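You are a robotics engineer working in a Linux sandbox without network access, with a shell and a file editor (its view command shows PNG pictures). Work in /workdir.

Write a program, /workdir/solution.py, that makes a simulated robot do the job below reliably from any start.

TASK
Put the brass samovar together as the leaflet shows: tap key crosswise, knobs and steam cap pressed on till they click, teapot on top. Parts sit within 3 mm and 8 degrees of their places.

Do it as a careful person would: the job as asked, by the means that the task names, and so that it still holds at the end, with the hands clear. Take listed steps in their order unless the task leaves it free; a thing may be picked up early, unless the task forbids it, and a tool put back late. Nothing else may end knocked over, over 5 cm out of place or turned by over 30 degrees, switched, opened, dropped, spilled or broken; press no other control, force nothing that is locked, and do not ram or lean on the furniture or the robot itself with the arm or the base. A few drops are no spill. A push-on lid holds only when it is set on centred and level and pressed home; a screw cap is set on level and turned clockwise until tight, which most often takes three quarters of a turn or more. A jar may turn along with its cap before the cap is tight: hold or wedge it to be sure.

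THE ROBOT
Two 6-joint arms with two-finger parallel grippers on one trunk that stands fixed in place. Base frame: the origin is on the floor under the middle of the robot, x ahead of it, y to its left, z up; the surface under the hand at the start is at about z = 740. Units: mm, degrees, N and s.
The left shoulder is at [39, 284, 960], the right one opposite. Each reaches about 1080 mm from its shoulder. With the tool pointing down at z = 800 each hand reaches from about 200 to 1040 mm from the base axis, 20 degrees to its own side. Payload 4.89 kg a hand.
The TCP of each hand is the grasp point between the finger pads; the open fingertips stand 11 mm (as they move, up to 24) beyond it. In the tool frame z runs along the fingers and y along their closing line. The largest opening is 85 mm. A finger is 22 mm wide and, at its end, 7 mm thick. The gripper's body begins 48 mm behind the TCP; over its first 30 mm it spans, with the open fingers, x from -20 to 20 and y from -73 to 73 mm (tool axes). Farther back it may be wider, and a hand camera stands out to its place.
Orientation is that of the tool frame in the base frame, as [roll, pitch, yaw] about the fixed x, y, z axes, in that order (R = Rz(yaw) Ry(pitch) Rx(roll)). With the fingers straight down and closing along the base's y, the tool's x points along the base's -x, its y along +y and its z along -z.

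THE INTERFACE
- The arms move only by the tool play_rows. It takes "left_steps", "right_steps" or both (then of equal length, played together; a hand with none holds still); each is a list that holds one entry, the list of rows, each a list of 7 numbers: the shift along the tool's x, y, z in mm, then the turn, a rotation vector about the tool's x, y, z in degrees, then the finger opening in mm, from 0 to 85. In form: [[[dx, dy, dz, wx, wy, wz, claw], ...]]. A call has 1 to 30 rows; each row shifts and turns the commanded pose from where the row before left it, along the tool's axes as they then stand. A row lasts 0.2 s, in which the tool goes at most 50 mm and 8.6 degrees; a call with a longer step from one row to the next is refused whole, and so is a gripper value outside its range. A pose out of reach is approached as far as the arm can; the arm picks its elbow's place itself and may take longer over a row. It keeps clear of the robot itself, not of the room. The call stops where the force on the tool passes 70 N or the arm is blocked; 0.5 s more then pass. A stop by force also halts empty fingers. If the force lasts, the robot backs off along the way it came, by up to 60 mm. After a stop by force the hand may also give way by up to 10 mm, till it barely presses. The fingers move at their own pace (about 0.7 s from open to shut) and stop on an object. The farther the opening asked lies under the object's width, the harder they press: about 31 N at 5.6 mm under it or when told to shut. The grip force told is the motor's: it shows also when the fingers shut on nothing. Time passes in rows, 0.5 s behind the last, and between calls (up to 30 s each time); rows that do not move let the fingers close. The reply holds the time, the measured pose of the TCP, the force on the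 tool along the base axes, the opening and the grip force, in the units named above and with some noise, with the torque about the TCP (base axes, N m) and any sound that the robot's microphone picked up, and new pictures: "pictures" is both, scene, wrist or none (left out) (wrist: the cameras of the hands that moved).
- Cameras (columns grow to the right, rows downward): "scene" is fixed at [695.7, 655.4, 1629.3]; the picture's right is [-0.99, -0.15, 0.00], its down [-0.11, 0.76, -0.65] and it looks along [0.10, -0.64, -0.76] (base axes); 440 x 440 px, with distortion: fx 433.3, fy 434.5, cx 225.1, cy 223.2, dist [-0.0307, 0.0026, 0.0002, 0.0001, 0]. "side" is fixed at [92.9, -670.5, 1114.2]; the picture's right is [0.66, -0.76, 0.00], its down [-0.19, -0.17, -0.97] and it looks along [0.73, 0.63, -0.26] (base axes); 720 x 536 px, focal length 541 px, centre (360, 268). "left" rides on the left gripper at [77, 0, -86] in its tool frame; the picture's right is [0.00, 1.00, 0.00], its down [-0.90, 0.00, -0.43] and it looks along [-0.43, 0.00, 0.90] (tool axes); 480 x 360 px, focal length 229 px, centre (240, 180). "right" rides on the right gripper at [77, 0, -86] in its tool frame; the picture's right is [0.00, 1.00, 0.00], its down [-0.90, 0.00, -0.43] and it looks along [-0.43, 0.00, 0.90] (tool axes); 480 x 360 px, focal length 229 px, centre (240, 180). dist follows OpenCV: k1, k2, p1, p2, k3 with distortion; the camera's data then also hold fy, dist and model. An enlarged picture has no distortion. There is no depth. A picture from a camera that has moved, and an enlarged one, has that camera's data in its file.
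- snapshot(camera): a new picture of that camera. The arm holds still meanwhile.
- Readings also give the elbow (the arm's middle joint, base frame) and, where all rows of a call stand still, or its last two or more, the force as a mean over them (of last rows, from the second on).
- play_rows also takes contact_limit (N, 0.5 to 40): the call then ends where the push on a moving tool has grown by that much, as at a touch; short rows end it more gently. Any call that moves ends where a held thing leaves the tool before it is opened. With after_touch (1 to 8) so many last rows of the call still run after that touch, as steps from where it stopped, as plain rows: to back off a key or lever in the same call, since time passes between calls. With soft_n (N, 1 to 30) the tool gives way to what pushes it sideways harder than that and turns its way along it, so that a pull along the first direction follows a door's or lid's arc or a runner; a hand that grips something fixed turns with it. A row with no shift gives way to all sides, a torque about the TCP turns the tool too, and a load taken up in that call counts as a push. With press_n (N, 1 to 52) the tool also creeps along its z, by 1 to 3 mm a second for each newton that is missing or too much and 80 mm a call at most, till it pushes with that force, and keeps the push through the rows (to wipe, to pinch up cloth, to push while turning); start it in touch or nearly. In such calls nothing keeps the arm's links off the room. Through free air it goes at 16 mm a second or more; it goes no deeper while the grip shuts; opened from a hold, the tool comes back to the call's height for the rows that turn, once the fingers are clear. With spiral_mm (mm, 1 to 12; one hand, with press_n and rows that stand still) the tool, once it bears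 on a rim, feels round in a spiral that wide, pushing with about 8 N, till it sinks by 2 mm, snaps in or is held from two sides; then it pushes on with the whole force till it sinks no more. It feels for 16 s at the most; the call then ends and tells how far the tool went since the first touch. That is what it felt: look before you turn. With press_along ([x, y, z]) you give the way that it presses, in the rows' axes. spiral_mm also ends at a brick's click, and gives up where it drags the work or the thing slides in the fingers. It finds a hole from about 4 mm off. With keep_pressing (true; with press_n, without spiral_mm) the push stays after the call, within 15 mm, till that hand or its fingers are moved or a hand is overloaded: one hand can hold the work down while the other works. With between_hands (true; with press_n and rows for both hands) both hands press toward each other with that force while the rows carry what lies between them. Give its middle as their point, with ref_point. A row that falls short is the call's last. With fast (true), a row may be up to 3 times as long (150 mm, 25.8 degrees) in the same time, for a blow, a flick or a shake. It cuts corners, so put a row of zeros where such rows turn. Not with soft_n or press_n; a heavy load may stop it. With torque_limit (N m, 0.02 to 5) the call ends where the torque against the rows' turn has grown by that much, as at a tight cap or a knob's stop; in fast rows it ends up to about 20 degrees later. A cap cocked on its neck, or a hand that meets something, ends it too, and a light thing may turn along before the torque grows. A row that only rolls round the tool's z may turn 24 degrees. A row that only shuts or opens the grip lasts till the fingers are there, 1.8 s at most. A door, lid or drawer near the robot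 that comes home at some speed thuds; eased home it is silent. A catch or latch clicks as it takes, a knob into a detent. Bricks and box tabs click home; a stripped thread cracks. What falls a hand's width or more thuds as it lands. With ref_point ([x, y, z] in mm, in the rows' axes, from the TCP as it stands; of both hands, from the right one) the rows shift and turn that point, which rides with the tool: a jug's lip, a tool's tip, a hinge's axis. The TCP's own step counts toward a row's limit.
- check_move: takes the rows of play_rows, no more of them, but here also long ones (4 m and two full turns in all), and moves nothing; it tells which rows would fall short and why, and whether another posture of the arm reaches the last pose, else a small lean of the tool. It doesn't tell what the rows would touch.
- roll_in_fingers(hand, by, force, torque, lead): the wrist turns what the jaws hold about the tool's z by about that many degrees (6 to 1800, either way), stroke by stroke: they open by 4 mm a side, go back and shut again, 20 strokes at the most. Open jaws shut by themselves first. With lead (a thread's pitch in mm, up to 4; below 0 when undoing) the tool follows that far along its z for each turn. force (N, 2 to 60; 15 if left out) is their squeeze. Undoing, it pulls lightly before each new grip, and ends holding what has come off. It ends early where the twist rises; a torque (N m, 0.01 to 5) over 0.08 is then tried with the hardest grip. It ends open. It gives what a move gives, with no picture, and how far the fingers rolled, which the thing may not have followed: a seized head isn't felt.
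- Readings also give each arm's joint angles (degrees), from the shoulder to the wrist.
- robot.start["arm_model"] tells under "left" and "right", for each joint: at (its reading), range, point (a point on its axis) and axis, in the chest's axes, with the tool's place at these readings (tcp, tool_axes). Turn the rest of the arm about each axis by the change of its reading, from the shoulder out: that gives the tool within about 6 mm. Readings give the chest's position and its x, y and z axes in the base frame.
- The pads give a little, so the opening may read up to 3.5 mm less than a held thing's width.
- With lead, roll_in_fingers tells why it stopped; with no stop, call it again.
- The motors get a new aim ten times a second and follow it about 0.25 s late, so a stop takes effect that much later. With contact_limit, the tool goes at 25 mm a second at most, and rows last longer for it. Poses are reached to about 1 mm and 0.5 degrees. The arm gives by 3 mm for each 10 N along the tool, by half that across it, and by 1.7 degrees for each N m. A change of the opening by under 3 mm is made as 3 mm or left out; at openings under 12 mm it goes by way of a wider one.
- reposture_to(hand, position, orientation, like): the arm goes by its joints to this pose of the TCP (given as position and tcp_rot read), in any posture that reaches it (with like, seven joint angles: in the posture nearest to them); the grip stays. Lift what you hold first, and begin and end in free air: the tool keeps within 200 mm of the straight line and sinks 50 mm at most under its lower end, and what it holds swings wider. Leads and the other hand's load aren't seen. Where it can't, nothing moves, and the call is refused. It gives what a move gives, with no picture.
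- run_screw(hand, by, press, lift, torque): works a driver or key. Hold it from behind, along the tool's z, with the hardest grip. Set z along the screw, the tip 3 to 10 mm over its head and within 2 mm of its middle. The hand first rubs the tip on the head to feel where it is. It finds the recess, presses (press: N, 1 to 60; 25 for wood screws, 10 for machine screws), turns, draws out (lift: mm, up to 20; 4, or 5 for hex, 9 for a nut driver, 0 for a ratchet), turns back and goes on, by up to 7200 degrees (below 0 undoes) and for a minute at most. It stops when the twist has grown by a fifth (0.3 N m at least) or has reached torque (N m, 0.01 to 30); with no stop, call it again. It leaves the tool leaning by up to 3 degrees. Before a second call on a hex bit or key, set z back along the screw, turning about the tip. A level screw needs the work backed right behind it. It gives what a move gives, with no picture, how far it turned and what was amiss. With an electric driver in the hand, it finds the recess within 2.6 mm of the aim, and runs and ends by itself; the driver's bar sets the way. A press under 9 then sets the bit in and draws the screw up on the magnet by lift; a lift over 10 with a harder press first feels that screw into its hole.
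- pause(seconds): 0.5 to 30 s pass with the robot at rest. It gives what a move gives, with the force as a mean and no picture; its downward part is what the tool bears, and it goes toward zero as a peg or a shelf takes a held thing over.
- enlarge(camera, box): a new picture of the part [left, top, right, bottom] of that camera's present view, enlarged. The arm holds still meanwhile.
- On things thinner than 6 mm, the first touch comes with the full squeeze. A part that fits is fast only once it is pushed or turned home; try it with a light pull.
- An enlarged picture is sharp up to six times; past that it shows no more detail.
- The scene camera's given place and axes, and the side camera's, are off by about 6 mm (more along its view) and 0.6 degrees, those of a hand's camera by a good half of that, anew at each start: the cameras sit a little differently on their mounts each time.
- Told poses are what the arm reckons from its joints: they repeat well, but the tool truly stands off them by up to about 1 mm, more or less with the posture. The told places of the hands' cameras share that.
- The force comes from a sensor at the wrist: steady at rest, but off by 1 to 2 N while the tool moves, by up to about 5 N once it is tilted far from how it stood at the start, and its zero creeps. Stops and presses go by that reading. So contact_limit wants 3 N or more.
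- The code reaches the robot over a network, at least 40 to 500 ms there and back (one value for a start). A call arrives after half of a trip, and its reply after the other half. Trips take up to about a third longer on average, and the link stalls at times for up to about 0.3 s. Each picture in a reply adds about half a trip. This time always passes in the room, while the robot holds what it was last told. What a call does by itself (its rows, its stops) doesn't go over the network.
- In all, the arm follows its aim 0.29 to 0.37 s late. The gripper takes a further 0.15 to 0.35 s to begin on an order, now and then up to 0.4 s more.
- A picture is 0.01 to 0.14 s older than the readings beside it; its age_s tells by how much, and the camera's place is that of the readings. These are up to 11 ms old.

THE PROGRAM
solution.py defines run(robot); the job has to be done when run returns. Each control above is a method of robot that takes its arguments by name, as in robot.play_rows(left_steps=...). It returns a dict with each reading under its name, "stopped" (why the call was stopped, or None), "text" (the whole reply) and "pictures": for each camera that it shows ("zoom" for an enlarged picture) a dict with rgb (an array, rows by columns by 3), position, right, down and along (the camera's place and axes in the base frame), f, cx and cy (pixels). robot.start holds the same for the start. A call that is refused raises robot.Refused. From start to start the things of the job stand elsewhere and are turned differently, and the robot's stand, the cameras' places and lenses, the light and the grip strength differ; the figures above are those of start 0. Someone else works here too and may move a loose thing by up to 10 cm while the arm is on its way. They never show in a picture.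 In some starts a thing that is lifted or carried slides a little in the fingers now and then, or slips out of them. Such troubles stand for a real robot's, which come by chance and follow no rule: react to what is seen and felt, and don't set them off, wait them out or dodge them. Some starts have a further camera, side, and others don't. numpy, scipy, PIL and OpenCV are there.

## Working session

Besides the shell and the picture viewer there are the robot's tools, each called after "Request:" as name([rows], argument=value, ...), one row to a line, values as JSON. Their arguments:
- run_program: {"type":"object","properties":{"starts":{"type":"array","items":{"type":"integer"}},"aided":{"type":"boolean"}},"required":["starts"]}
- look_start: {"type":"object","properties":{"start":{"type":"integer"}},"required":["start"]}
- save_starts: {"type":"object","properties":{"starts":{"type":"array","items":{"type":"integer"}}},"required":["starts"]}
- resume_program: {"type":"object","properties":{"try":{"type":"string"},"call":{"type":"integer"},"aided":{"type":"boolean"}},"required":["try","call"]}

Start 0 reads:
t: 0.0
left_position: [609.3, 201.1, 1028.3]
left_tcp_rot: [-180.0, 0.1, 179.9]
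left_ft_force: [0.0, 0.0, 0.0]
left_torque: [0.0, 0.0, 0.0]
left_finger_gap: 85.3
left_grasp_force: 0.0
left_joint angles: [8.6, 13.2, 0.0, 92.1, 105.4, 90.0, 8.5]
left_elbow: [155.0, 397.9, 1374.0]
right_position: [665.7, -264.7, 1010.5]
right_tcp_rot: [180.0, -0.1, 180.0]
right_ft_force: [0.0, 0.0, 0.0]
right_torque: [0.0, 0.0, 0.0]
right_finger_gap: 85.3
right_grasp_force: 0.1
right_joint angles: [2.1, 18.5, 0.0, 87.8, 106.3, 90.0, 2.0]
right_elbow: [194.0, -408.0, 1363.0]
chest position: [0.0, -0.0, 959.8]
chest axes: [[1.0, -0.0004, 0.0], [0.0004, 1.0, 0.0], [0.0, 0.0, 1.0]]
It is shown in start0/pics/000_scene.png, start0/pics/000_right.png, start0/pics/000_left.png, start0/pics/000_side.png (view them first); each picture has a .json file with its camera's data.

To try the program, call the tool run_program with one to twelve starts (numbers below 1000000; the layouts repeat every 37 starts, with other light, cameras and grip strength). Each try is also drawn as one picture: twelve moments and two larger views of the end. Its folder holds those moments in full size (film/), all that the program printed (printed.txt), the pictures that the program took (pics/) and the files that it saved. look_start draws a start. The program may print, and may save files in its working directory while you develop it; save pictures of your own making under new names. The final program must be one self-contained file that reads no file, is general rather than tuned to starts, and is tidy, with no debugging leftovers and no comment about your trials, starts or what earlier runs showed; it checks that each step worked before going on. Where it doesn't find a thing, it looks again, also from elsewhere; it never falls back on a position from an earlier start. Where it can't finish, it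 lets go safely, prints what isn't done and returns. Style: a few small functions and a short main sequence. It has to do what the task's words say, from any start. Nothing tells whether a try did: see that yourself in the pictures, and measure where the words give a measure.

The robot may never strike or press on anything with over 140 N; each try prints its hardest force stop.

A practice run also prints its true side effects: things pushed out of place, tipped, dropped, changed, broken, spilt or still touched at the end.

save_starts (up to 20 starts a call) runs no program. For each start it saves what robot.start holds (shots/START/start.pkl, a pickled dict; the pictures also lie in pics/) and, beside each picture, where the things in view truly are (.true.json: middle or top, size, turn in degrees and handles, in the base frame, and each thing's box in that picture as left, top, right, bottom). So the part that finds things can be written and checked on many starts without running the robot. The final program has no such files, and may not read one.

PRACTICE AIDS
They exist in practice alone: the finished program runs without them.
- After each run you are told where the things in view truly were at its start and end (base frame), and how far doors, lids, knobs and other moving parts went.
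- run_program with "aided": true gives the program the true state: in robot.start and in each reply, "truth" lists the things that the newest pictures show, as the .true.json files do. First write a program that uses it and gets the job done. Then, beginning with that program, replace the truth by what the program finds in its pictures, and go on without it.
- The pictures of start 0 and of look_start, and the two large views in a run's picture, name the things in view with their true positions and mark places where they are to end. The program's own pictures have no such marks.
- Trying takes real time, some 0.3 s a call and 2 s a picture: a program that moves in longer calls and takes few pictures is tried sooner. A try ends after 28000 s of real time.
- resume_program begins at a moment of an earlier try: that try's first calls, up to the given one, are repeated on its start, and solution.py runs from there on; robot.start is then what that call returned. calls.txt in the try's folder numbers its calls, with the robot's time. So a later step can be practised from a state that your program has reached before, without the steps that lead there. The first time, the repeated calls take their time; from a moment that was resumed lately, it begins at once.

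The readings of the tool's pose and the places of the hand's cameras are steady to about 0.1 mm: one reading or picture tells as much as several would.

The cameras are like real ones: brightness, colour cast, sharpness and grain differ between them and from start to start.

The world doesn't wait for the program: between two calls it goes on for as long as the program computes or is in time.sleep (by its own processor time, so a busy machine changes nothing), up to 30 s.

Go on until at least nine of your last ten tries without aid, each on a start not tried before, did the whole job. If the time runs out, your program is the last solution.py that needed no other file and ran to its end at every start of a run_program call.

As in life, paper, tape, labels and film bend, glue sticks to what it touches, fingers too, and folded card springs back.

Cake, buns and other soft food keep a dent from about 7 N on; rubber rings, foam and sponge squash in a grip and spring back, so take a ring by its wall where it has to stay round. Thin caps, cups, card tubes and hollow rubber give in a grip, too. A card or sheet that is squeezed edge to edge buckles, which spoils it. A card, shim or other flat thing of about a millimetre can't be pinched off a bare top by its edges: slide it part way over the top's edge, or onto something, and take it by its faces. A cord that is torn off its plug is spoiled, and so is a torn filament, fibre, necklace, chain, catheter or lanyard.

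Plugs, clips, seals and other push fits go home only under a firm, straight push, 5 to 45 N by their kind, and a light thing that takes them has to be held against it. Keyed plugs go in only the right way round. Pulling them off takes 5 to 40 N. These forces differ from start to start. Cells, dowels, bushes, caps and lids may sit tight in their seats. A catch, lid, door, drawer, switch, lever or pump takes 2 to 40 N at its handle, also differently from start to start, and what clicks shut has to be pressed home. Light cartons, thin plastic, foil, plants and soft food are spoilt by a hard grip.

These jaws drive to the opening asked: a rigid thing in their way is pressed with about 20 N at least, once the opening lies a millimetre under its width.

```bash
cd /workdir; ls -laR . | head -60; for f in start0/pics/*.json; do echo $f; cat $f; echo; done; nproc; python3 -V; pip list 2>/dev/null | head -60
```

```text
.:
total 16
drwxr-xr-x  4 agent agent 4096 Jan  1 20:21 .
drwxr-xr-x 22 root  root  4096 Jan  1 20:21 ..
drwxr-xr-x  2 agent agent 4096 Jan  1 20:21 pics
drwxr-xr-x  3 agent agent 4096 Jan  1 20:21 start0

./pics:
total 8
drwxr-xr-x 2 agent agent 4096 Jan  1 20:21 .
drwxr-xr-x 4 agent agent 4096 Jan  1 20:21 ..

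./start0:
total 12
drwxr-xr-x 3 agent agent 4096 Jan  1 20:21 .
drwxr-xr-x 4 agent agent 4096 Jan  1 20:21 ..
drwxr-xr-x 2 agent agent 4096 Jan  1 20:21 pics

./start0/pics:
total 1356
drwxr-xr-x 2 agent agent   4096 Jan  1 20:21 .
drwxr-xr-x 3 agent agent   4096 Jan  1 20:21 ..
-rw-r--r-- 1 agent agent    195 Jan  1  1970 000_left.json
-rw-r--r-- 1 agent agent 208628 Jan  1  1970 000_left.png
-rw-r--r-- 1 agent agent    194 Jan  1  1970 000_right.json
-rw-r--r-- 1 agent agent 224450 Jan  1  1970 000_right.png
-rw-r--r-- 1 agent agent    274 Jan  1  1970 000_scene.json
-rw-r--r-- 1 agent agent 263534 Jan  1  1970 000_scene.png
-rw-r--r-- 1 agent agent    194 Jan  1  1970 000_side.json
-rw-r--r-- 1 agent agent 659714 Jan  1  1970 000_side.png
start0/pics/000_left.json
{"position": [534.3, 201.2, 1113.5], "right": [0.0012, 1.0, -0.0007], "down": [0.9027, -0.0008, 0.4304], "along": [0.4304, -0.0013, -0.9027], "f": 229.1, "cx": 240.0, "cy": 180.0, "age_s": 0.033}
start0/pics/000_right.json
{"position": [589.5, -264.8, 1096.8], "right": [0.0007, 1.0, -0.0006], "down": [0.904, -0.0004, 0.4277], "along": [0.4277, -0.0008, -0.904], "f": 229.1, "cx": 240.0, "cy": 180.0, "age_s": 0.025}
start0/pics/000_scene.json
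{"position": [695.7, 655.4, 1629.3], "right": [-0.9887, -0.1502, 0.0], "down": [-0.1148, 0.7555, -0.645], "along": [0.0969, -0.6377, -0.7642], "f": 433.3, "cx": 225.1, "cy": 223.2, "fy": 434.5, "dist": [-0.0307, 0.0026, 0.0002, 0.0001, 0], "model": "radial", "age_s": 0.045}
start0/pics/000_side.json
{"position": [92.9, -670.5, 1114.2], "right": [0.655, -0.7556, 0.0], "down": [-0.1943, -0.1684, -0.9664], "along": [0.7302, 0.633, -0.2571], "f": 541.2, "cx": 360.0, "cy": 268.0, "age_s": 0.035}
2
Python 3.13.15
```

View /workdir/start0/pics/000_scene.png

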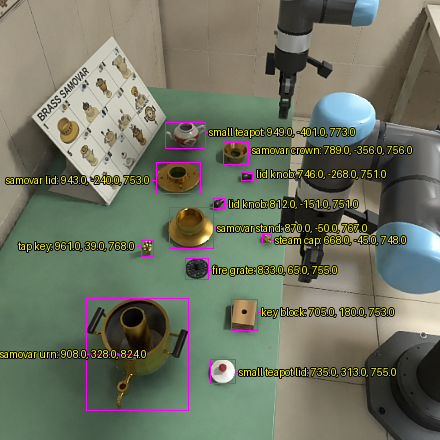

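View /workdir/start0/pics/000_right.png

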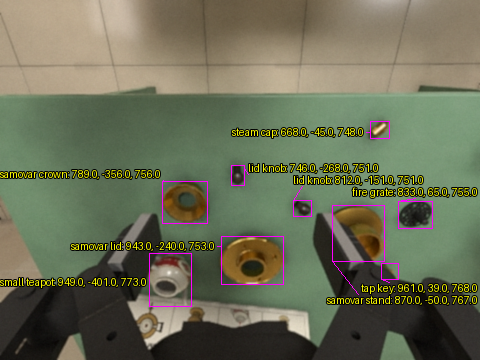

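View /workdir/start0/pics/000_left.png

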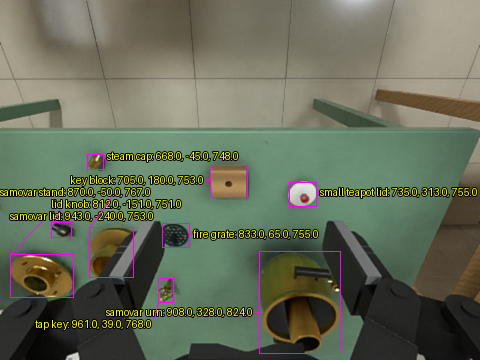

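View /workdir/start0/pics/000_side.png

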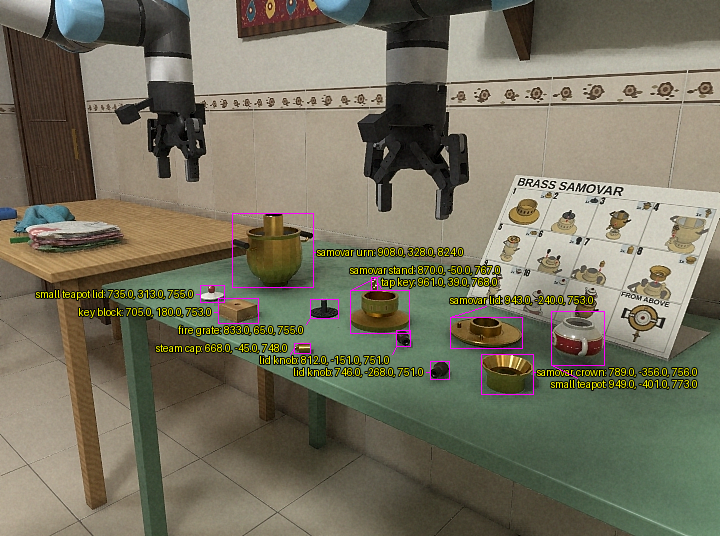

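```bash
cd /workdir; cat > solution.py <<'EOF'
import pickle
def run(robot):
    s = robot.start
    print(s.keys())
    print(s['text'])
    print(s['arm_model'])
    print(s.get('truth'))
    for box in ([470,170,720,360],[505,185,625,275],[600,185,720,275],[480,235,600,325],[580,250,700,360]):
        r = robot.enlarge(camera='side', box=box)
        print(r['text'])
        print({k:(v if k!='rgb' else v.shape) for k,v in r['pictures']['zoom'].items()})
    r = robot.enlarge(camera='scene', box=[25,30,175,205])
    r = robot.enlarge(camera='side', box=[190,200,350,360])
    r = robot.enlarge(camera='side', box=[300,260,430,360])
    r = robot.enlarge(camera='side', box=[420,300,620,400])
    r = robot.enlarge(camera='scene', box=[70,280,200,420])
    r = robot.enlarge(camera='scene', box=[130,190,290,340])
    r = robot.enlarge(camera='scene', box=[140,110,270,220])
EOF
```

```text
(no output)
```

Request:
run_program(starts=[0], aided=true)

```text
start 0: the program ran to its end; ended at 3 s after 12 calls; force stops 0; side effects: none; picture: runs/001_start0/film.png
truly, at the start (base frame, mm): fire grate middle [833.0, 65.0, 755.0], turned 27.0 degrees; samovar urn middle [908.0, 328.0, 824.0], turned 173.0 degrees; tap key middle [961.0, 39.0, 768.0], turned 58.0 degrees; samovar lid middle [943.0, -240.0, 753.0], turned 20.0 degrees; samovar crown middle [789.0, -356.0, 756.0], turned 8.0 degrees; small teapot middle [949.0, -401.0, 773.0], turned -150.0 degrees; small teapot lid middle [735.0, 313.0, 755.0], turned 77.0 degrees; lid knob middle [812.0, -151.0, 751.0], turned -128.0 degrees; lid knob middle [746.0, -268.0, 751.0], turned -176.0 degrees; steam cap middle [668.0, -45.0, 748.0], turned 137.0 degrees; key block middle [705.0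, 180.0, 753.0], turned -90.0 degrees; samovar stand middle [870.0, -50.0, 767.0], turned -90.0 degrees
truly, at the end (base frame, mm): fire grate middle [833.0, 65.0, 755.0], turned 27.0 degrees; samovar urn middle [908.0, 328.0, 824.0], turned 173.0 degrees; tap key middle [961.0, 39.0, 768.0], turned 58.0 degrees; samovar lid middle [943.0, -240.0, 753.0], turned 20.0 degrees; samovar crown middle [789.0, -356.0, 756.0], turned 8.0 degrees; small teapot middle [949.0, -401.0, 773.0], turned -150.0 degrees; small teapot lid middle [735.0, 313.0, 755.0], turned 77.0 degrees; lid knob middle [812.0, -151.0, 751.0], turned -128.0 degrees; lid knob middle [746.0, -268.0, 751.0], turned -176.0 degrees; steam cap middle [668.0, -45.0, 748.0], turned 137.0 degrees; key block middle [705.0, 180.0, 753.0], turned -90.0 degrees; samovar stand middle [870.0, -50.0, 767.0], turned -90.0 degrees
eapot', 'centre': [949.0, -401.0, 773.0], 'size': [130.0, 77.0, 66.0], 'yaw': -150.0, 'tilt': 0, 'foot_top_z': [740.0, 806.0]}, {'name': 'small teapot lid', 'centre': [735.0, 313.0, 755.0], 'size': [50.0, 50.0, 31.0], 'yaw': 77.0, 'tilt': 0, 'foot_top_z': [740.0, 771.0]}, {'name': 'lid knob', 'centre': [812.0, -151.0, 751.0], 'size': [22.0, 22.0, 31.0], 'yaw': -128.0, 'tilt': 90, 'foot_top_z': [740.0, 762.0]}, {'name': 'lid knob', 'centre': [746.0, -268.0, 751.0], 'size': [22.0, 22.0, 31.0], 'yaw': -176.0, 'tilt': 90, 'foot_top_z': [740.0, 762.0]}, {'name': 'steam cap', 'centre': [668.0, -45.0, 748.0], 'size': [17.0, 17.0, 26.0], 'yaw': 137.0, 'tilt': 90, 'foot_top_z': [740.0, 757.0]}, {'name': 'key block', 'centre': [705.0, 180.0, 753.0], 'size': [60.0, 50.0, 26.0], 'yaw': -90.0, 'tilt': 0, 'foot_top_z': [740.0, 766.0]}, {'name': 'samovar stand', 'centre': [870.0, -50.0, 767.0], 'size':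 [116.0, 116.0, 55.0], 'yaw': -90.0, 'tilt': 0, 'foot_top_z': [740.0, 795.0]}]
2.82 times; it has an f, cx and cy of its own
{'position': array([  92.9, -670.5, 1114.2]), 'right': array([ 0.655 , -0.7556,  0.    ]), 'down': array([-0.1943, -0.1684, -0.9664]), 'along': array([ 0.7302,  0.633 , -0.2571]), 'f': 1526.9, 'cx': -295.6, 'cy': 276.5, 'age_s': 0.042, 'rgb': (536, 720, 3)}
5.96 times; it has an f, cx and cy of its own
{'position': array([  92.9, -670.5, 1114.2]), 'right': array([ 0.655 , -0.7556,  0.    ]), 'down': array([-0.1943, -0.1684, -0.9664]), 'along': array([ 0.7302,  0.633 , -0.2571]), 'f': 3223.4, 'cx': -860.9, 'cy': 494.3, 'age_s': 0.032, 'rgb': (536, 720, 3)}
5.96 times; it has an f, cx and cy of its own
{'position': array([  92.9, -670.5, 1114.2]), 'right': array([ 0.655 , -0.7556,  0.    ]), 'down': array([-0.1943, -0.1684, -0.9664]), 'along': array([ 0.7302,  0.633 , -0.2571]), 'f': 3223.4, 'cx': -1424.0, 'cy': 494.3, 'age_s': 0.023, 'rgb': (536, 720, 3)}
5.96 times; it has an f, cx and cy of its own
{'position': array([  92.9, -670.5, 1114.2]), 'right': array([ 0.655 , -0.7556,  0.    ]), 'down': array([-0.1943, -0.1684, -0.9664]), 'along': array([ 0.7302,  0.633 , -0.2571]), 'f': 3223.4, 'cx': -712.0, 'cy': 196.5, 'age_s': 0.037, 'rgb': (536, 720, 3)}
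4.87 times; it has an f, cx and cy of its own
{'position': array([  92.9, -670.5, 1114.2]), 'right': array([ 0.655 , -0.7556,  0.    ]), 'down': array([-0.1943, -0.1684, -0.9664]), 'along': array([ 0.7302,  0.633 , -0.2571]), 'f': 2637.3, 'cx': -1004.4, 'cy': 87.7, 'age_s': 0.038, 'rgb': (536, 720, 3)}
```

Request:
save_starts(starts=[0,1,2,3,4,5,6,7,8,9,10,11,12,13,14,15,16,17,18,19])

```text
shots/0: start.pkl, pics/000_scene.true.json, pics/000_right.true.json, pics/000_left.true.json, pics/000_side.true.json
shots/1: start.pkl, pics/000_scene.true.json, pics/000_right.true.json, pics/000_left.true.json, pics/000_side.true.json
shots/2: start.pkl, pics/000_scene.true.json, pics/000_right.true.json, pics/000_left.true.json, pics/000_side.true.json
shots/3: start.pkl, pics/000_scene.true.json, pics/000_right.true.json, pics/000_left.true.json, pics/000_side.true.json
shots/4: start.pkl, pics/000_scene.true.json, pics/000_right.true.json, pics/000_left.true.json, pics/000_side.true.json
shots/5: start.pkl, pics/000_scene.true.json, pics/000_right.true.json, pics/000_left.true.json, pics/000_side.true.json
shots/6: start.pkl, pics/000_scene.true.json, pics/000_right.true.json, pics/000_left.true.json, pics/000_side.true.json
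shots/7: start.pkl, pics/000_scene.true.json, pics/000_right.true.json, pics/000_left.true.json, pics/000_side.true.json
shots/8: start.pkl, pics/000_scene.true.json, pics/000_right.true.json, pics/000_left.true.json, pics/000_side.true.json
shots/9: start.pkl, pics/000_scene.true.json, pics/000_right.true.json, pics/000_left.true.json, pics/000_side.true.json
shots/10: start.pkl, pics/000_scene.true.json, pics/000_right.true.json, pics/000_left.true.json, pics/000_side.true.json
shots/11: start.pkl, pics/000_scene.true.json, pics/000_right.true.json, pics/000_left.true.json, pics/000_side.true.json
shots/12: start.pkl, pics/000_scene.true.json, pics/000_right.true.json, pics/000_left.true.json, pics/000_side.true.json
shots/13: start.pkl, pics/000_scene.true.json, pics/000_right.true.json, pics/000_left.true.json, pics/000_side.true.json
shots/14: start.pkl, pics/000_scene.true.json, pics/000_right.true.json, pics/000_left.true.json, pics/000_side.true.json
shots/15: start.pkl, pics/000_scene.true.json, pics/000_right.true.json, pics/000_left.true.json, pics/000_side.true.json
shots/16: start.pkl, pics/000_scene.true.json, pics/000_right.true.json, pics/000_left.true.json, pics/000_side.true.json
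shots/17: start.pkl, pics/000_scene.true.json, pics/000_right.true.json, pics/000_left.true.json, pics/000_side.true.json
shots/18: start.pkl, pics/000_scene.true.json, pics/000_right.true.json, pics/000_left.true.json, pics/000_side.true.json
shots/19: start.pkl, pics/000_scene.true.json, pics/000_right.true.json, pics/000_left.true.json, pics/000_side.true.json
```

```bash
cd /workdir; ls -R runs/001_start0 | head -60; cat runs/001_start0/printed.txt | head -50; cat runs/001_start0/calls.txt; cat shots/0/pics/000_scene.true.json; ls shots/*/pics | grep -c side.png; ls pics
```

```text
runs/001_start0:
calls.txt
film
film.png
pics
printed.txt
solution.py

runs/001_start0/film:
00_0s.png
01_0s.png
02_0s.png
03_0s.png
04_0s.png
05_0s.png
06_3s.png
07_3s.png
08_3s.png
09_3s.png
10_3s.png
11_3s.png

runs/001_start0/pics:
000_left.json
000_left.png
000_right.json
000_right.png
000_scene.json
000_scene.png
000_side.json
000_side.png
001_zoom.json
001_zoom.png
002_zoom.json
002_zoom.png
003_zoom.json
003_zoom.png
004_zoom.json
004_zoom.png
005_zoom.json
005_zoom.png
006_zoom.json
006_zoom.png
007_zoom.json
007_zoom.png
008_zoom.json
008_zoom.png
009_zoom.json
009_zoom.png
010_zoom.json
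010_zoom.png
011_zoom.json
011_zoom.png
012_zoom.json
012_zoom.png
dict_keys(['stopped', 'text', 't', 'left_position', 'left_tcp_rot', 'left_ft_force', 'left_torque', 'left_finger_gap', 'left_grasp_force', 'left_joint angles', 'left_elbow', 'right_position', 'right_tcp_rot', 'right_ft_force', 'right_torque', 'right_finger_gap', 'right_grasp_force', 'right_joint angles', 'right_elbow', 'chest position', 'chest axes', 'truth', 'pictures', 'arm_model'])
t: 0.0
left_position: [609.3, 201.1, 1028.3]
left_tcp_rot: [-180.0, 0.1, 179.9]
left_ft_force: [0.0, 0.0, 0.0]
left_torque: [0.0, 0.0, 0.0]
left_finger_gap: 85.3
left_grasp_force: 0.0
left_joint angles: [8.6, 13.2, 0.0, 92.1, 105.4, 90.0, 8.5]
left_elbow: [155.0, 397.9, 1374.0]
right_position: [665.7, -264.7, 1010.5]
right_tcp_rot: [180.0, -0.1, 180.0]
right_ft_force: [0.0, 0.0, 0.0]
right_torque: [0.0, 0.0, 0.0]
right_finger_gap: 85.3
right_grasp_force: 0.1
right_joint angles: [2.1, 18.5, 0.0, 87.8, 106.3, 90.0, 2.0]
right_elbow: [194.0, -408.0, 1363.0]
chest position: [0.0, -0.0, 959.8]
chest axes: [[1.0, -0.0004, 0.0], [0.0004, 1.0, 0.0], [0.0, 0.0, 1.0]]
{'left': {'at': [8.58, 13.23, 0.0, 92.08, 105.4, 89.98, 8.54], 'range': [[-170.0, 170.0], [-95.0, 112.0], [0.0, 0.0], [2.0, 164.0], [-66.0, 273.0], [-170.0, 170.0], [-175.0, 175.0]], 'point': [[60.0, 420.0, 0.0], [39.4, 283.5, 0.0], [39.4, 283.5, 0.0], [155.1, 398.6, 413.7], [529.0, 342.1, 310.2], [510.0, 216.5, 310.2], [609.0, 201.6, 210.3]], 'axis': [[0.0, 0.0, -1.0], [0.1493, 0.9888, 0.0], [0.0, 0.0, 0.0], [0.1493, 0.9888, 0.0], [-0.1493, -0.9888, 0.0], [0.9888, -0.1493, 0.0015], [-0.0014, 0.0005, 1.0]], 'slides': [False, False, False, False, False, False, False], 'tcp': [609.3, 201.5, 68.3], 'tool_axes': [[-1.0, 0.0007, -0.0014], [0.0007, 1.0, -0.0005], [0.0014, -0.0005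, -1.0]]}, 'right': {'at': [2.06, 18.52, 0.0, 87.85, 106.29, 90.03, 2.04], 'range': [[-170.0, 170.0], [-95.0, 112.0], [0.0, 0.0], [2.0, 164.0], [-66.0, 273.0], [-170.0, 170.0], [-175.0, 175.0]], 'point': [[60.0, -420.0, 0.0], [55.1, -282.1, 0.0], [55.1, -282.1, 0.0], [194.7, -408.2, 403.0], [570.5, -394.7, 292.5], [566.0, -267.8, 292.5], [665.8, -264.2, 192.4]], 'axis': [[0.0, 0.0, 1.0], [-0.0359, 0.9994, 0.0], [0.0, 0.0, 0.0], [-0.0359, 0.9994, 0.0], [0.0359, -0.9994, 0.0], [-0.9994, -0.0359, 0.0014], [-0.0014, -0.0006, -1.0]], 'slides': [False, False, False, False, False, False, False], 'tcp': [665.6, -264.3, 50.3], 'tool_axes': [[-1.0, -0.0002, 0.0014], [-0.0002, 1.0, -0.0006], [-0.0014, -0.0006, -1.0]]}}
[{'name': 'fire grate', 'centre': [833.0, 65.0, 755.0], 'size': [58.0, 58.0, 30.0], 'yaw': 27.0, 'tilt': 0, 'foot_top_z': [740.0, 770.0]}, {'name': 'samovar urn', 'centre': [908.0, 328.0, 824.0], 'size': [191.0, 190.0, 168.0], 'yaw': 173.0, 'tilt': 0, 'foot_top_z': [740.0, 908.0]}, {'name': 'tap key', 'centre': [961.0, 39.0, 768.0], 'size': [35.0, 17.0, 56.0], 'yaw': 58.0, 'tilt': 0, 'foot_top_z': [740.0, 795.0]}, {'name': 'samovar lid', 'centre': [943.0, -240.0, 753.0], 'size': [128.0, 125.0, 27.0], 'yaw': 20.0, 'tilt': 0, 'foot_top_z': [740.0, 767.0]}, {'name': 'samovar crown', 'centre': [789.0, -356.0, 756.0], 'size': [74.0, 74.0, 33.0], 'yaw': 8.0, 'tilt': 0, 'foot_top_z': [740.0, 773.0]}, {'name': 'small teapot', 'centre': [949.0, -401.0, 773.0], 'size': [130.0, 77.0, 66.0], 'yaw': -150.0, 'tilt': 0, 'foot_top_z': [740.0, 806.0]}, {'name': 'small teapot lid', 'centre': [735.0, 313.0, 755.0], 'size': [50.0, 50.0, 31.0], 'yaw': 77.0, 'tilt': 0, 'foot_top_z': [740.0, 771.0]}, {'name': 'lid knob', 'centre': [812.0, -151.0, 751.0], 'size': [22.0, 22.0, 31.0], 'yaw':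 -128.0, 'tilt': 90, 'foot_top_z': [740.0, 762.0]}, {'name': 'lid knob', 'centre': [746.0, -268.0, 751.0], 'size': [22.0, 22.0, 31.0], 'yaw': -176.0, 'tilt': 90, 'foot_top_z': [740.0, 762.0]}, {'name': 'steam cap', 'centre': [668.0, -45.0, 748.0], 'size': [17.0, 17.0, 26.0], 'yaw': 137.0, 'tilt': 90, 'foot_top_z': [740.0, 757.0]}, {'name': 'key block', 'centre': [705.0, 180.0, 753.0], 'size': [60.0, 50.0, 26.0], 'yaw': -90.0, 'tilt': 0, 'foot_top_z': [740.0, 766.0]}, {'name': 'samovar stand', 'centre': [870.0, -50.0, 767.0], 'size': [116.0, 116.0, 55.0], 'yaw': -90.0, 'tilt': 0, 'foot_top_z': [740.0, 795.0]}]
2.82 times; it has an f, cx and cy of its own
{'position': array([  92.9, -670.5, 1114.2]), 'right': array([ 0.655 , -0.7556,  0.    ]), 'down': array([-0.1943, -0.1684, -0.9664]), 'along': array([ 0.7302,  0.633 , -0.2571]), 'f': 1526.9, 'cx': -295.6, 'cy': 276.5, 'age_s': 0.042, 'rgb': (536, 720, 3)}
5.96 times; it has an f, cx and cy of its own
{'position': array([  92.9, -670.5, 1114.2]), 'right': array([ 0.655 , -0.7556,  0.    ]), 'down': array([-0.1943, -0.1684, -0.9664]), 'along': array([ 0.7302,  0.633 , -0.2571]), 'f': 3223.4, 'cx': -860.9, 'cy': 494.3, 'age_s': 0.032, 'rgb': (536, 720, 3)}
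5.96 times; it has an f, cx and cy of its own
{'position': array([  92.9, -670.5, 1114.2]), 'right': array([ 0.655 , -0.7556,  0.    ]), 'down': array([-0.1943, -0.1684, -0.9664]), 'along': array([ 0.7302,  0.633 , -0.2571]), 'f': 3223.4, 'cx': -1424.0, 'cy': 494.3, 'age_s': 0.023, 'rgb': (536, 720, 3)}
5.96 times; it has an f, cx and cy of its own
{'position': array([  92.9, -670.5, 1114.2]), 'right': array([ 0.655 , -0.7556,  0.    ]), 'down': array([-0.1943, -0.1684, -0.9664]), 'along': array([ 0.7302,  0.633 , -0.2571]), 'f': 3223.4, 'cx': -712.0, 'cy': 196.5, 'age_s': 0.037, 'rgb': (536, 720, 3)}
4.87 times; it has an f, cx and cy of its own
{'position': array([  92.9, -670.5, 1114.2]), 'right': array([ 0.655 , -0.7556,  0.    ]), 'down': array([-0.1943, -0.1684, -0.9664]), 'along': array([ 0.7302,  0.633 , -0.2571]), 'f': 2637.3, 'cx': -1004.4, 'cy': 87.7, 'age_s': 0.038, 'rgb': (536, 720, 3)}
1 0.1 s enlarge
2 0.4 s enlarge
3 0.7 s enlarge
4 1.0 s enlarge
5 1.3 s enlarge
6 1.6 s enlarge
7 1.9 s enlarge
8 2.1 s enlarge
9 2.5 s enlarge
10 2.7 s enlarge
11 3.0 s enlarge
12 3.3 s enlarge
{"time_s": 0.0, "things": [{"name": "fire grate", "centre": [833.0, 65.0, 755.0], "size": [58.0, 58.0, 30.0], "yaw": 27.0, "tilt": 0, "foot_top_z": [740.0, 770.0], "box": [185, 258, 208, 279]}, {"name": "samovar urn", "centre": [908.0, 328.0, 824.0], "size": [191.0, 190.0, 168.0], "yaw": 173.0, "tilt": 0, "foot_top_z": [740.0, 908.0], "box": [86, 298, 188, 410]}, {"name": "tap key", "centre": [961.0, 39.0, 768.0], "size": [35.0, 17.0, 56.0], "yaw": 58.0, "tilt": 0, "foot_top_z": [740.0, 795.0], "box": [141, 240, 153, 256]}, {"name": "samovar lid", "centre": [943.0, -240.0, 753.0], "size": [128.0, 125.0, 27.0], "yaw": 20.0, "tilt": 0, "foot_top_z": [740.0, 767.0], "box": [156, 162, 200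, 193]}, {"name": "samovar crown", "centre": [789.0, -356.0, 756.0], "size": [74.0, 74.0, 33.0], "yaw": 8.0, "tilt": 0, "foot_top_z": [740.0, 773.0], "box": [223, 142, 248, 164]}, {"name": "small teapot", "centre": [949.0, -401.0, 773.0], "size": [130.0, 77.0, 66.0], "yaw": -150.0, "tilt": 0, "foot_top_z": [740.0, 806.0], "box": [165, 122, 205, 148]}, {"name": "small teapot lid", "centre": [735.0, 313.0, 755.0], "size": [50.0, 50.0, 31.0], "yaw": 77.0, "tilt": 0, "foot_top_z": [740.0, 771.0], "box": [210, 359, 235, 383]}, {"name": "lid knob", "centre": [812.0, -151.0, 751.0], "size": [22.0, 22.0, 31.0], "yaw": -128.0, "tilt": 90, "foot_top_z": [740.0, 762.0], "box": [213, 198, 224, 208]}, {"name": "lid knob", "centre": [746.0, -268.0, 751.0], "size": [22.0, 22.0, 31.0], "yaw": -176.0, "tilt": 90, "foot_top_z": [740.0, 762.0], "box": [241, 172, 252, 180]}, {"name": "steam cap", "centre": [668.0, -45.0, 748.0], "size": [17.0, 17.0, 26.0], "yaw": 137.0, "tilt": 90, "foot_top_z": [740.0, 757.0], "box": [262, 234, 271, 243]}, {"name": "key block", "centre": [705.0, 180.0, 753.0], "size": [60.0, 50.0, 26.0], "yaw": -90.0, "tilt": 0, "foot_top_z": [740.0, 766.0], "box": [231, 299, 257, 330]}, {"name": "samovar stand", "centre": [870.0, -50.0, 767.0], "size": [116.0, 116.0, 55.0], "yaw": -90.0, "tilt": 0, "foot_top_z": [740.0, 795.0], "box": [169, 207, 213, 248]}]}20
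```

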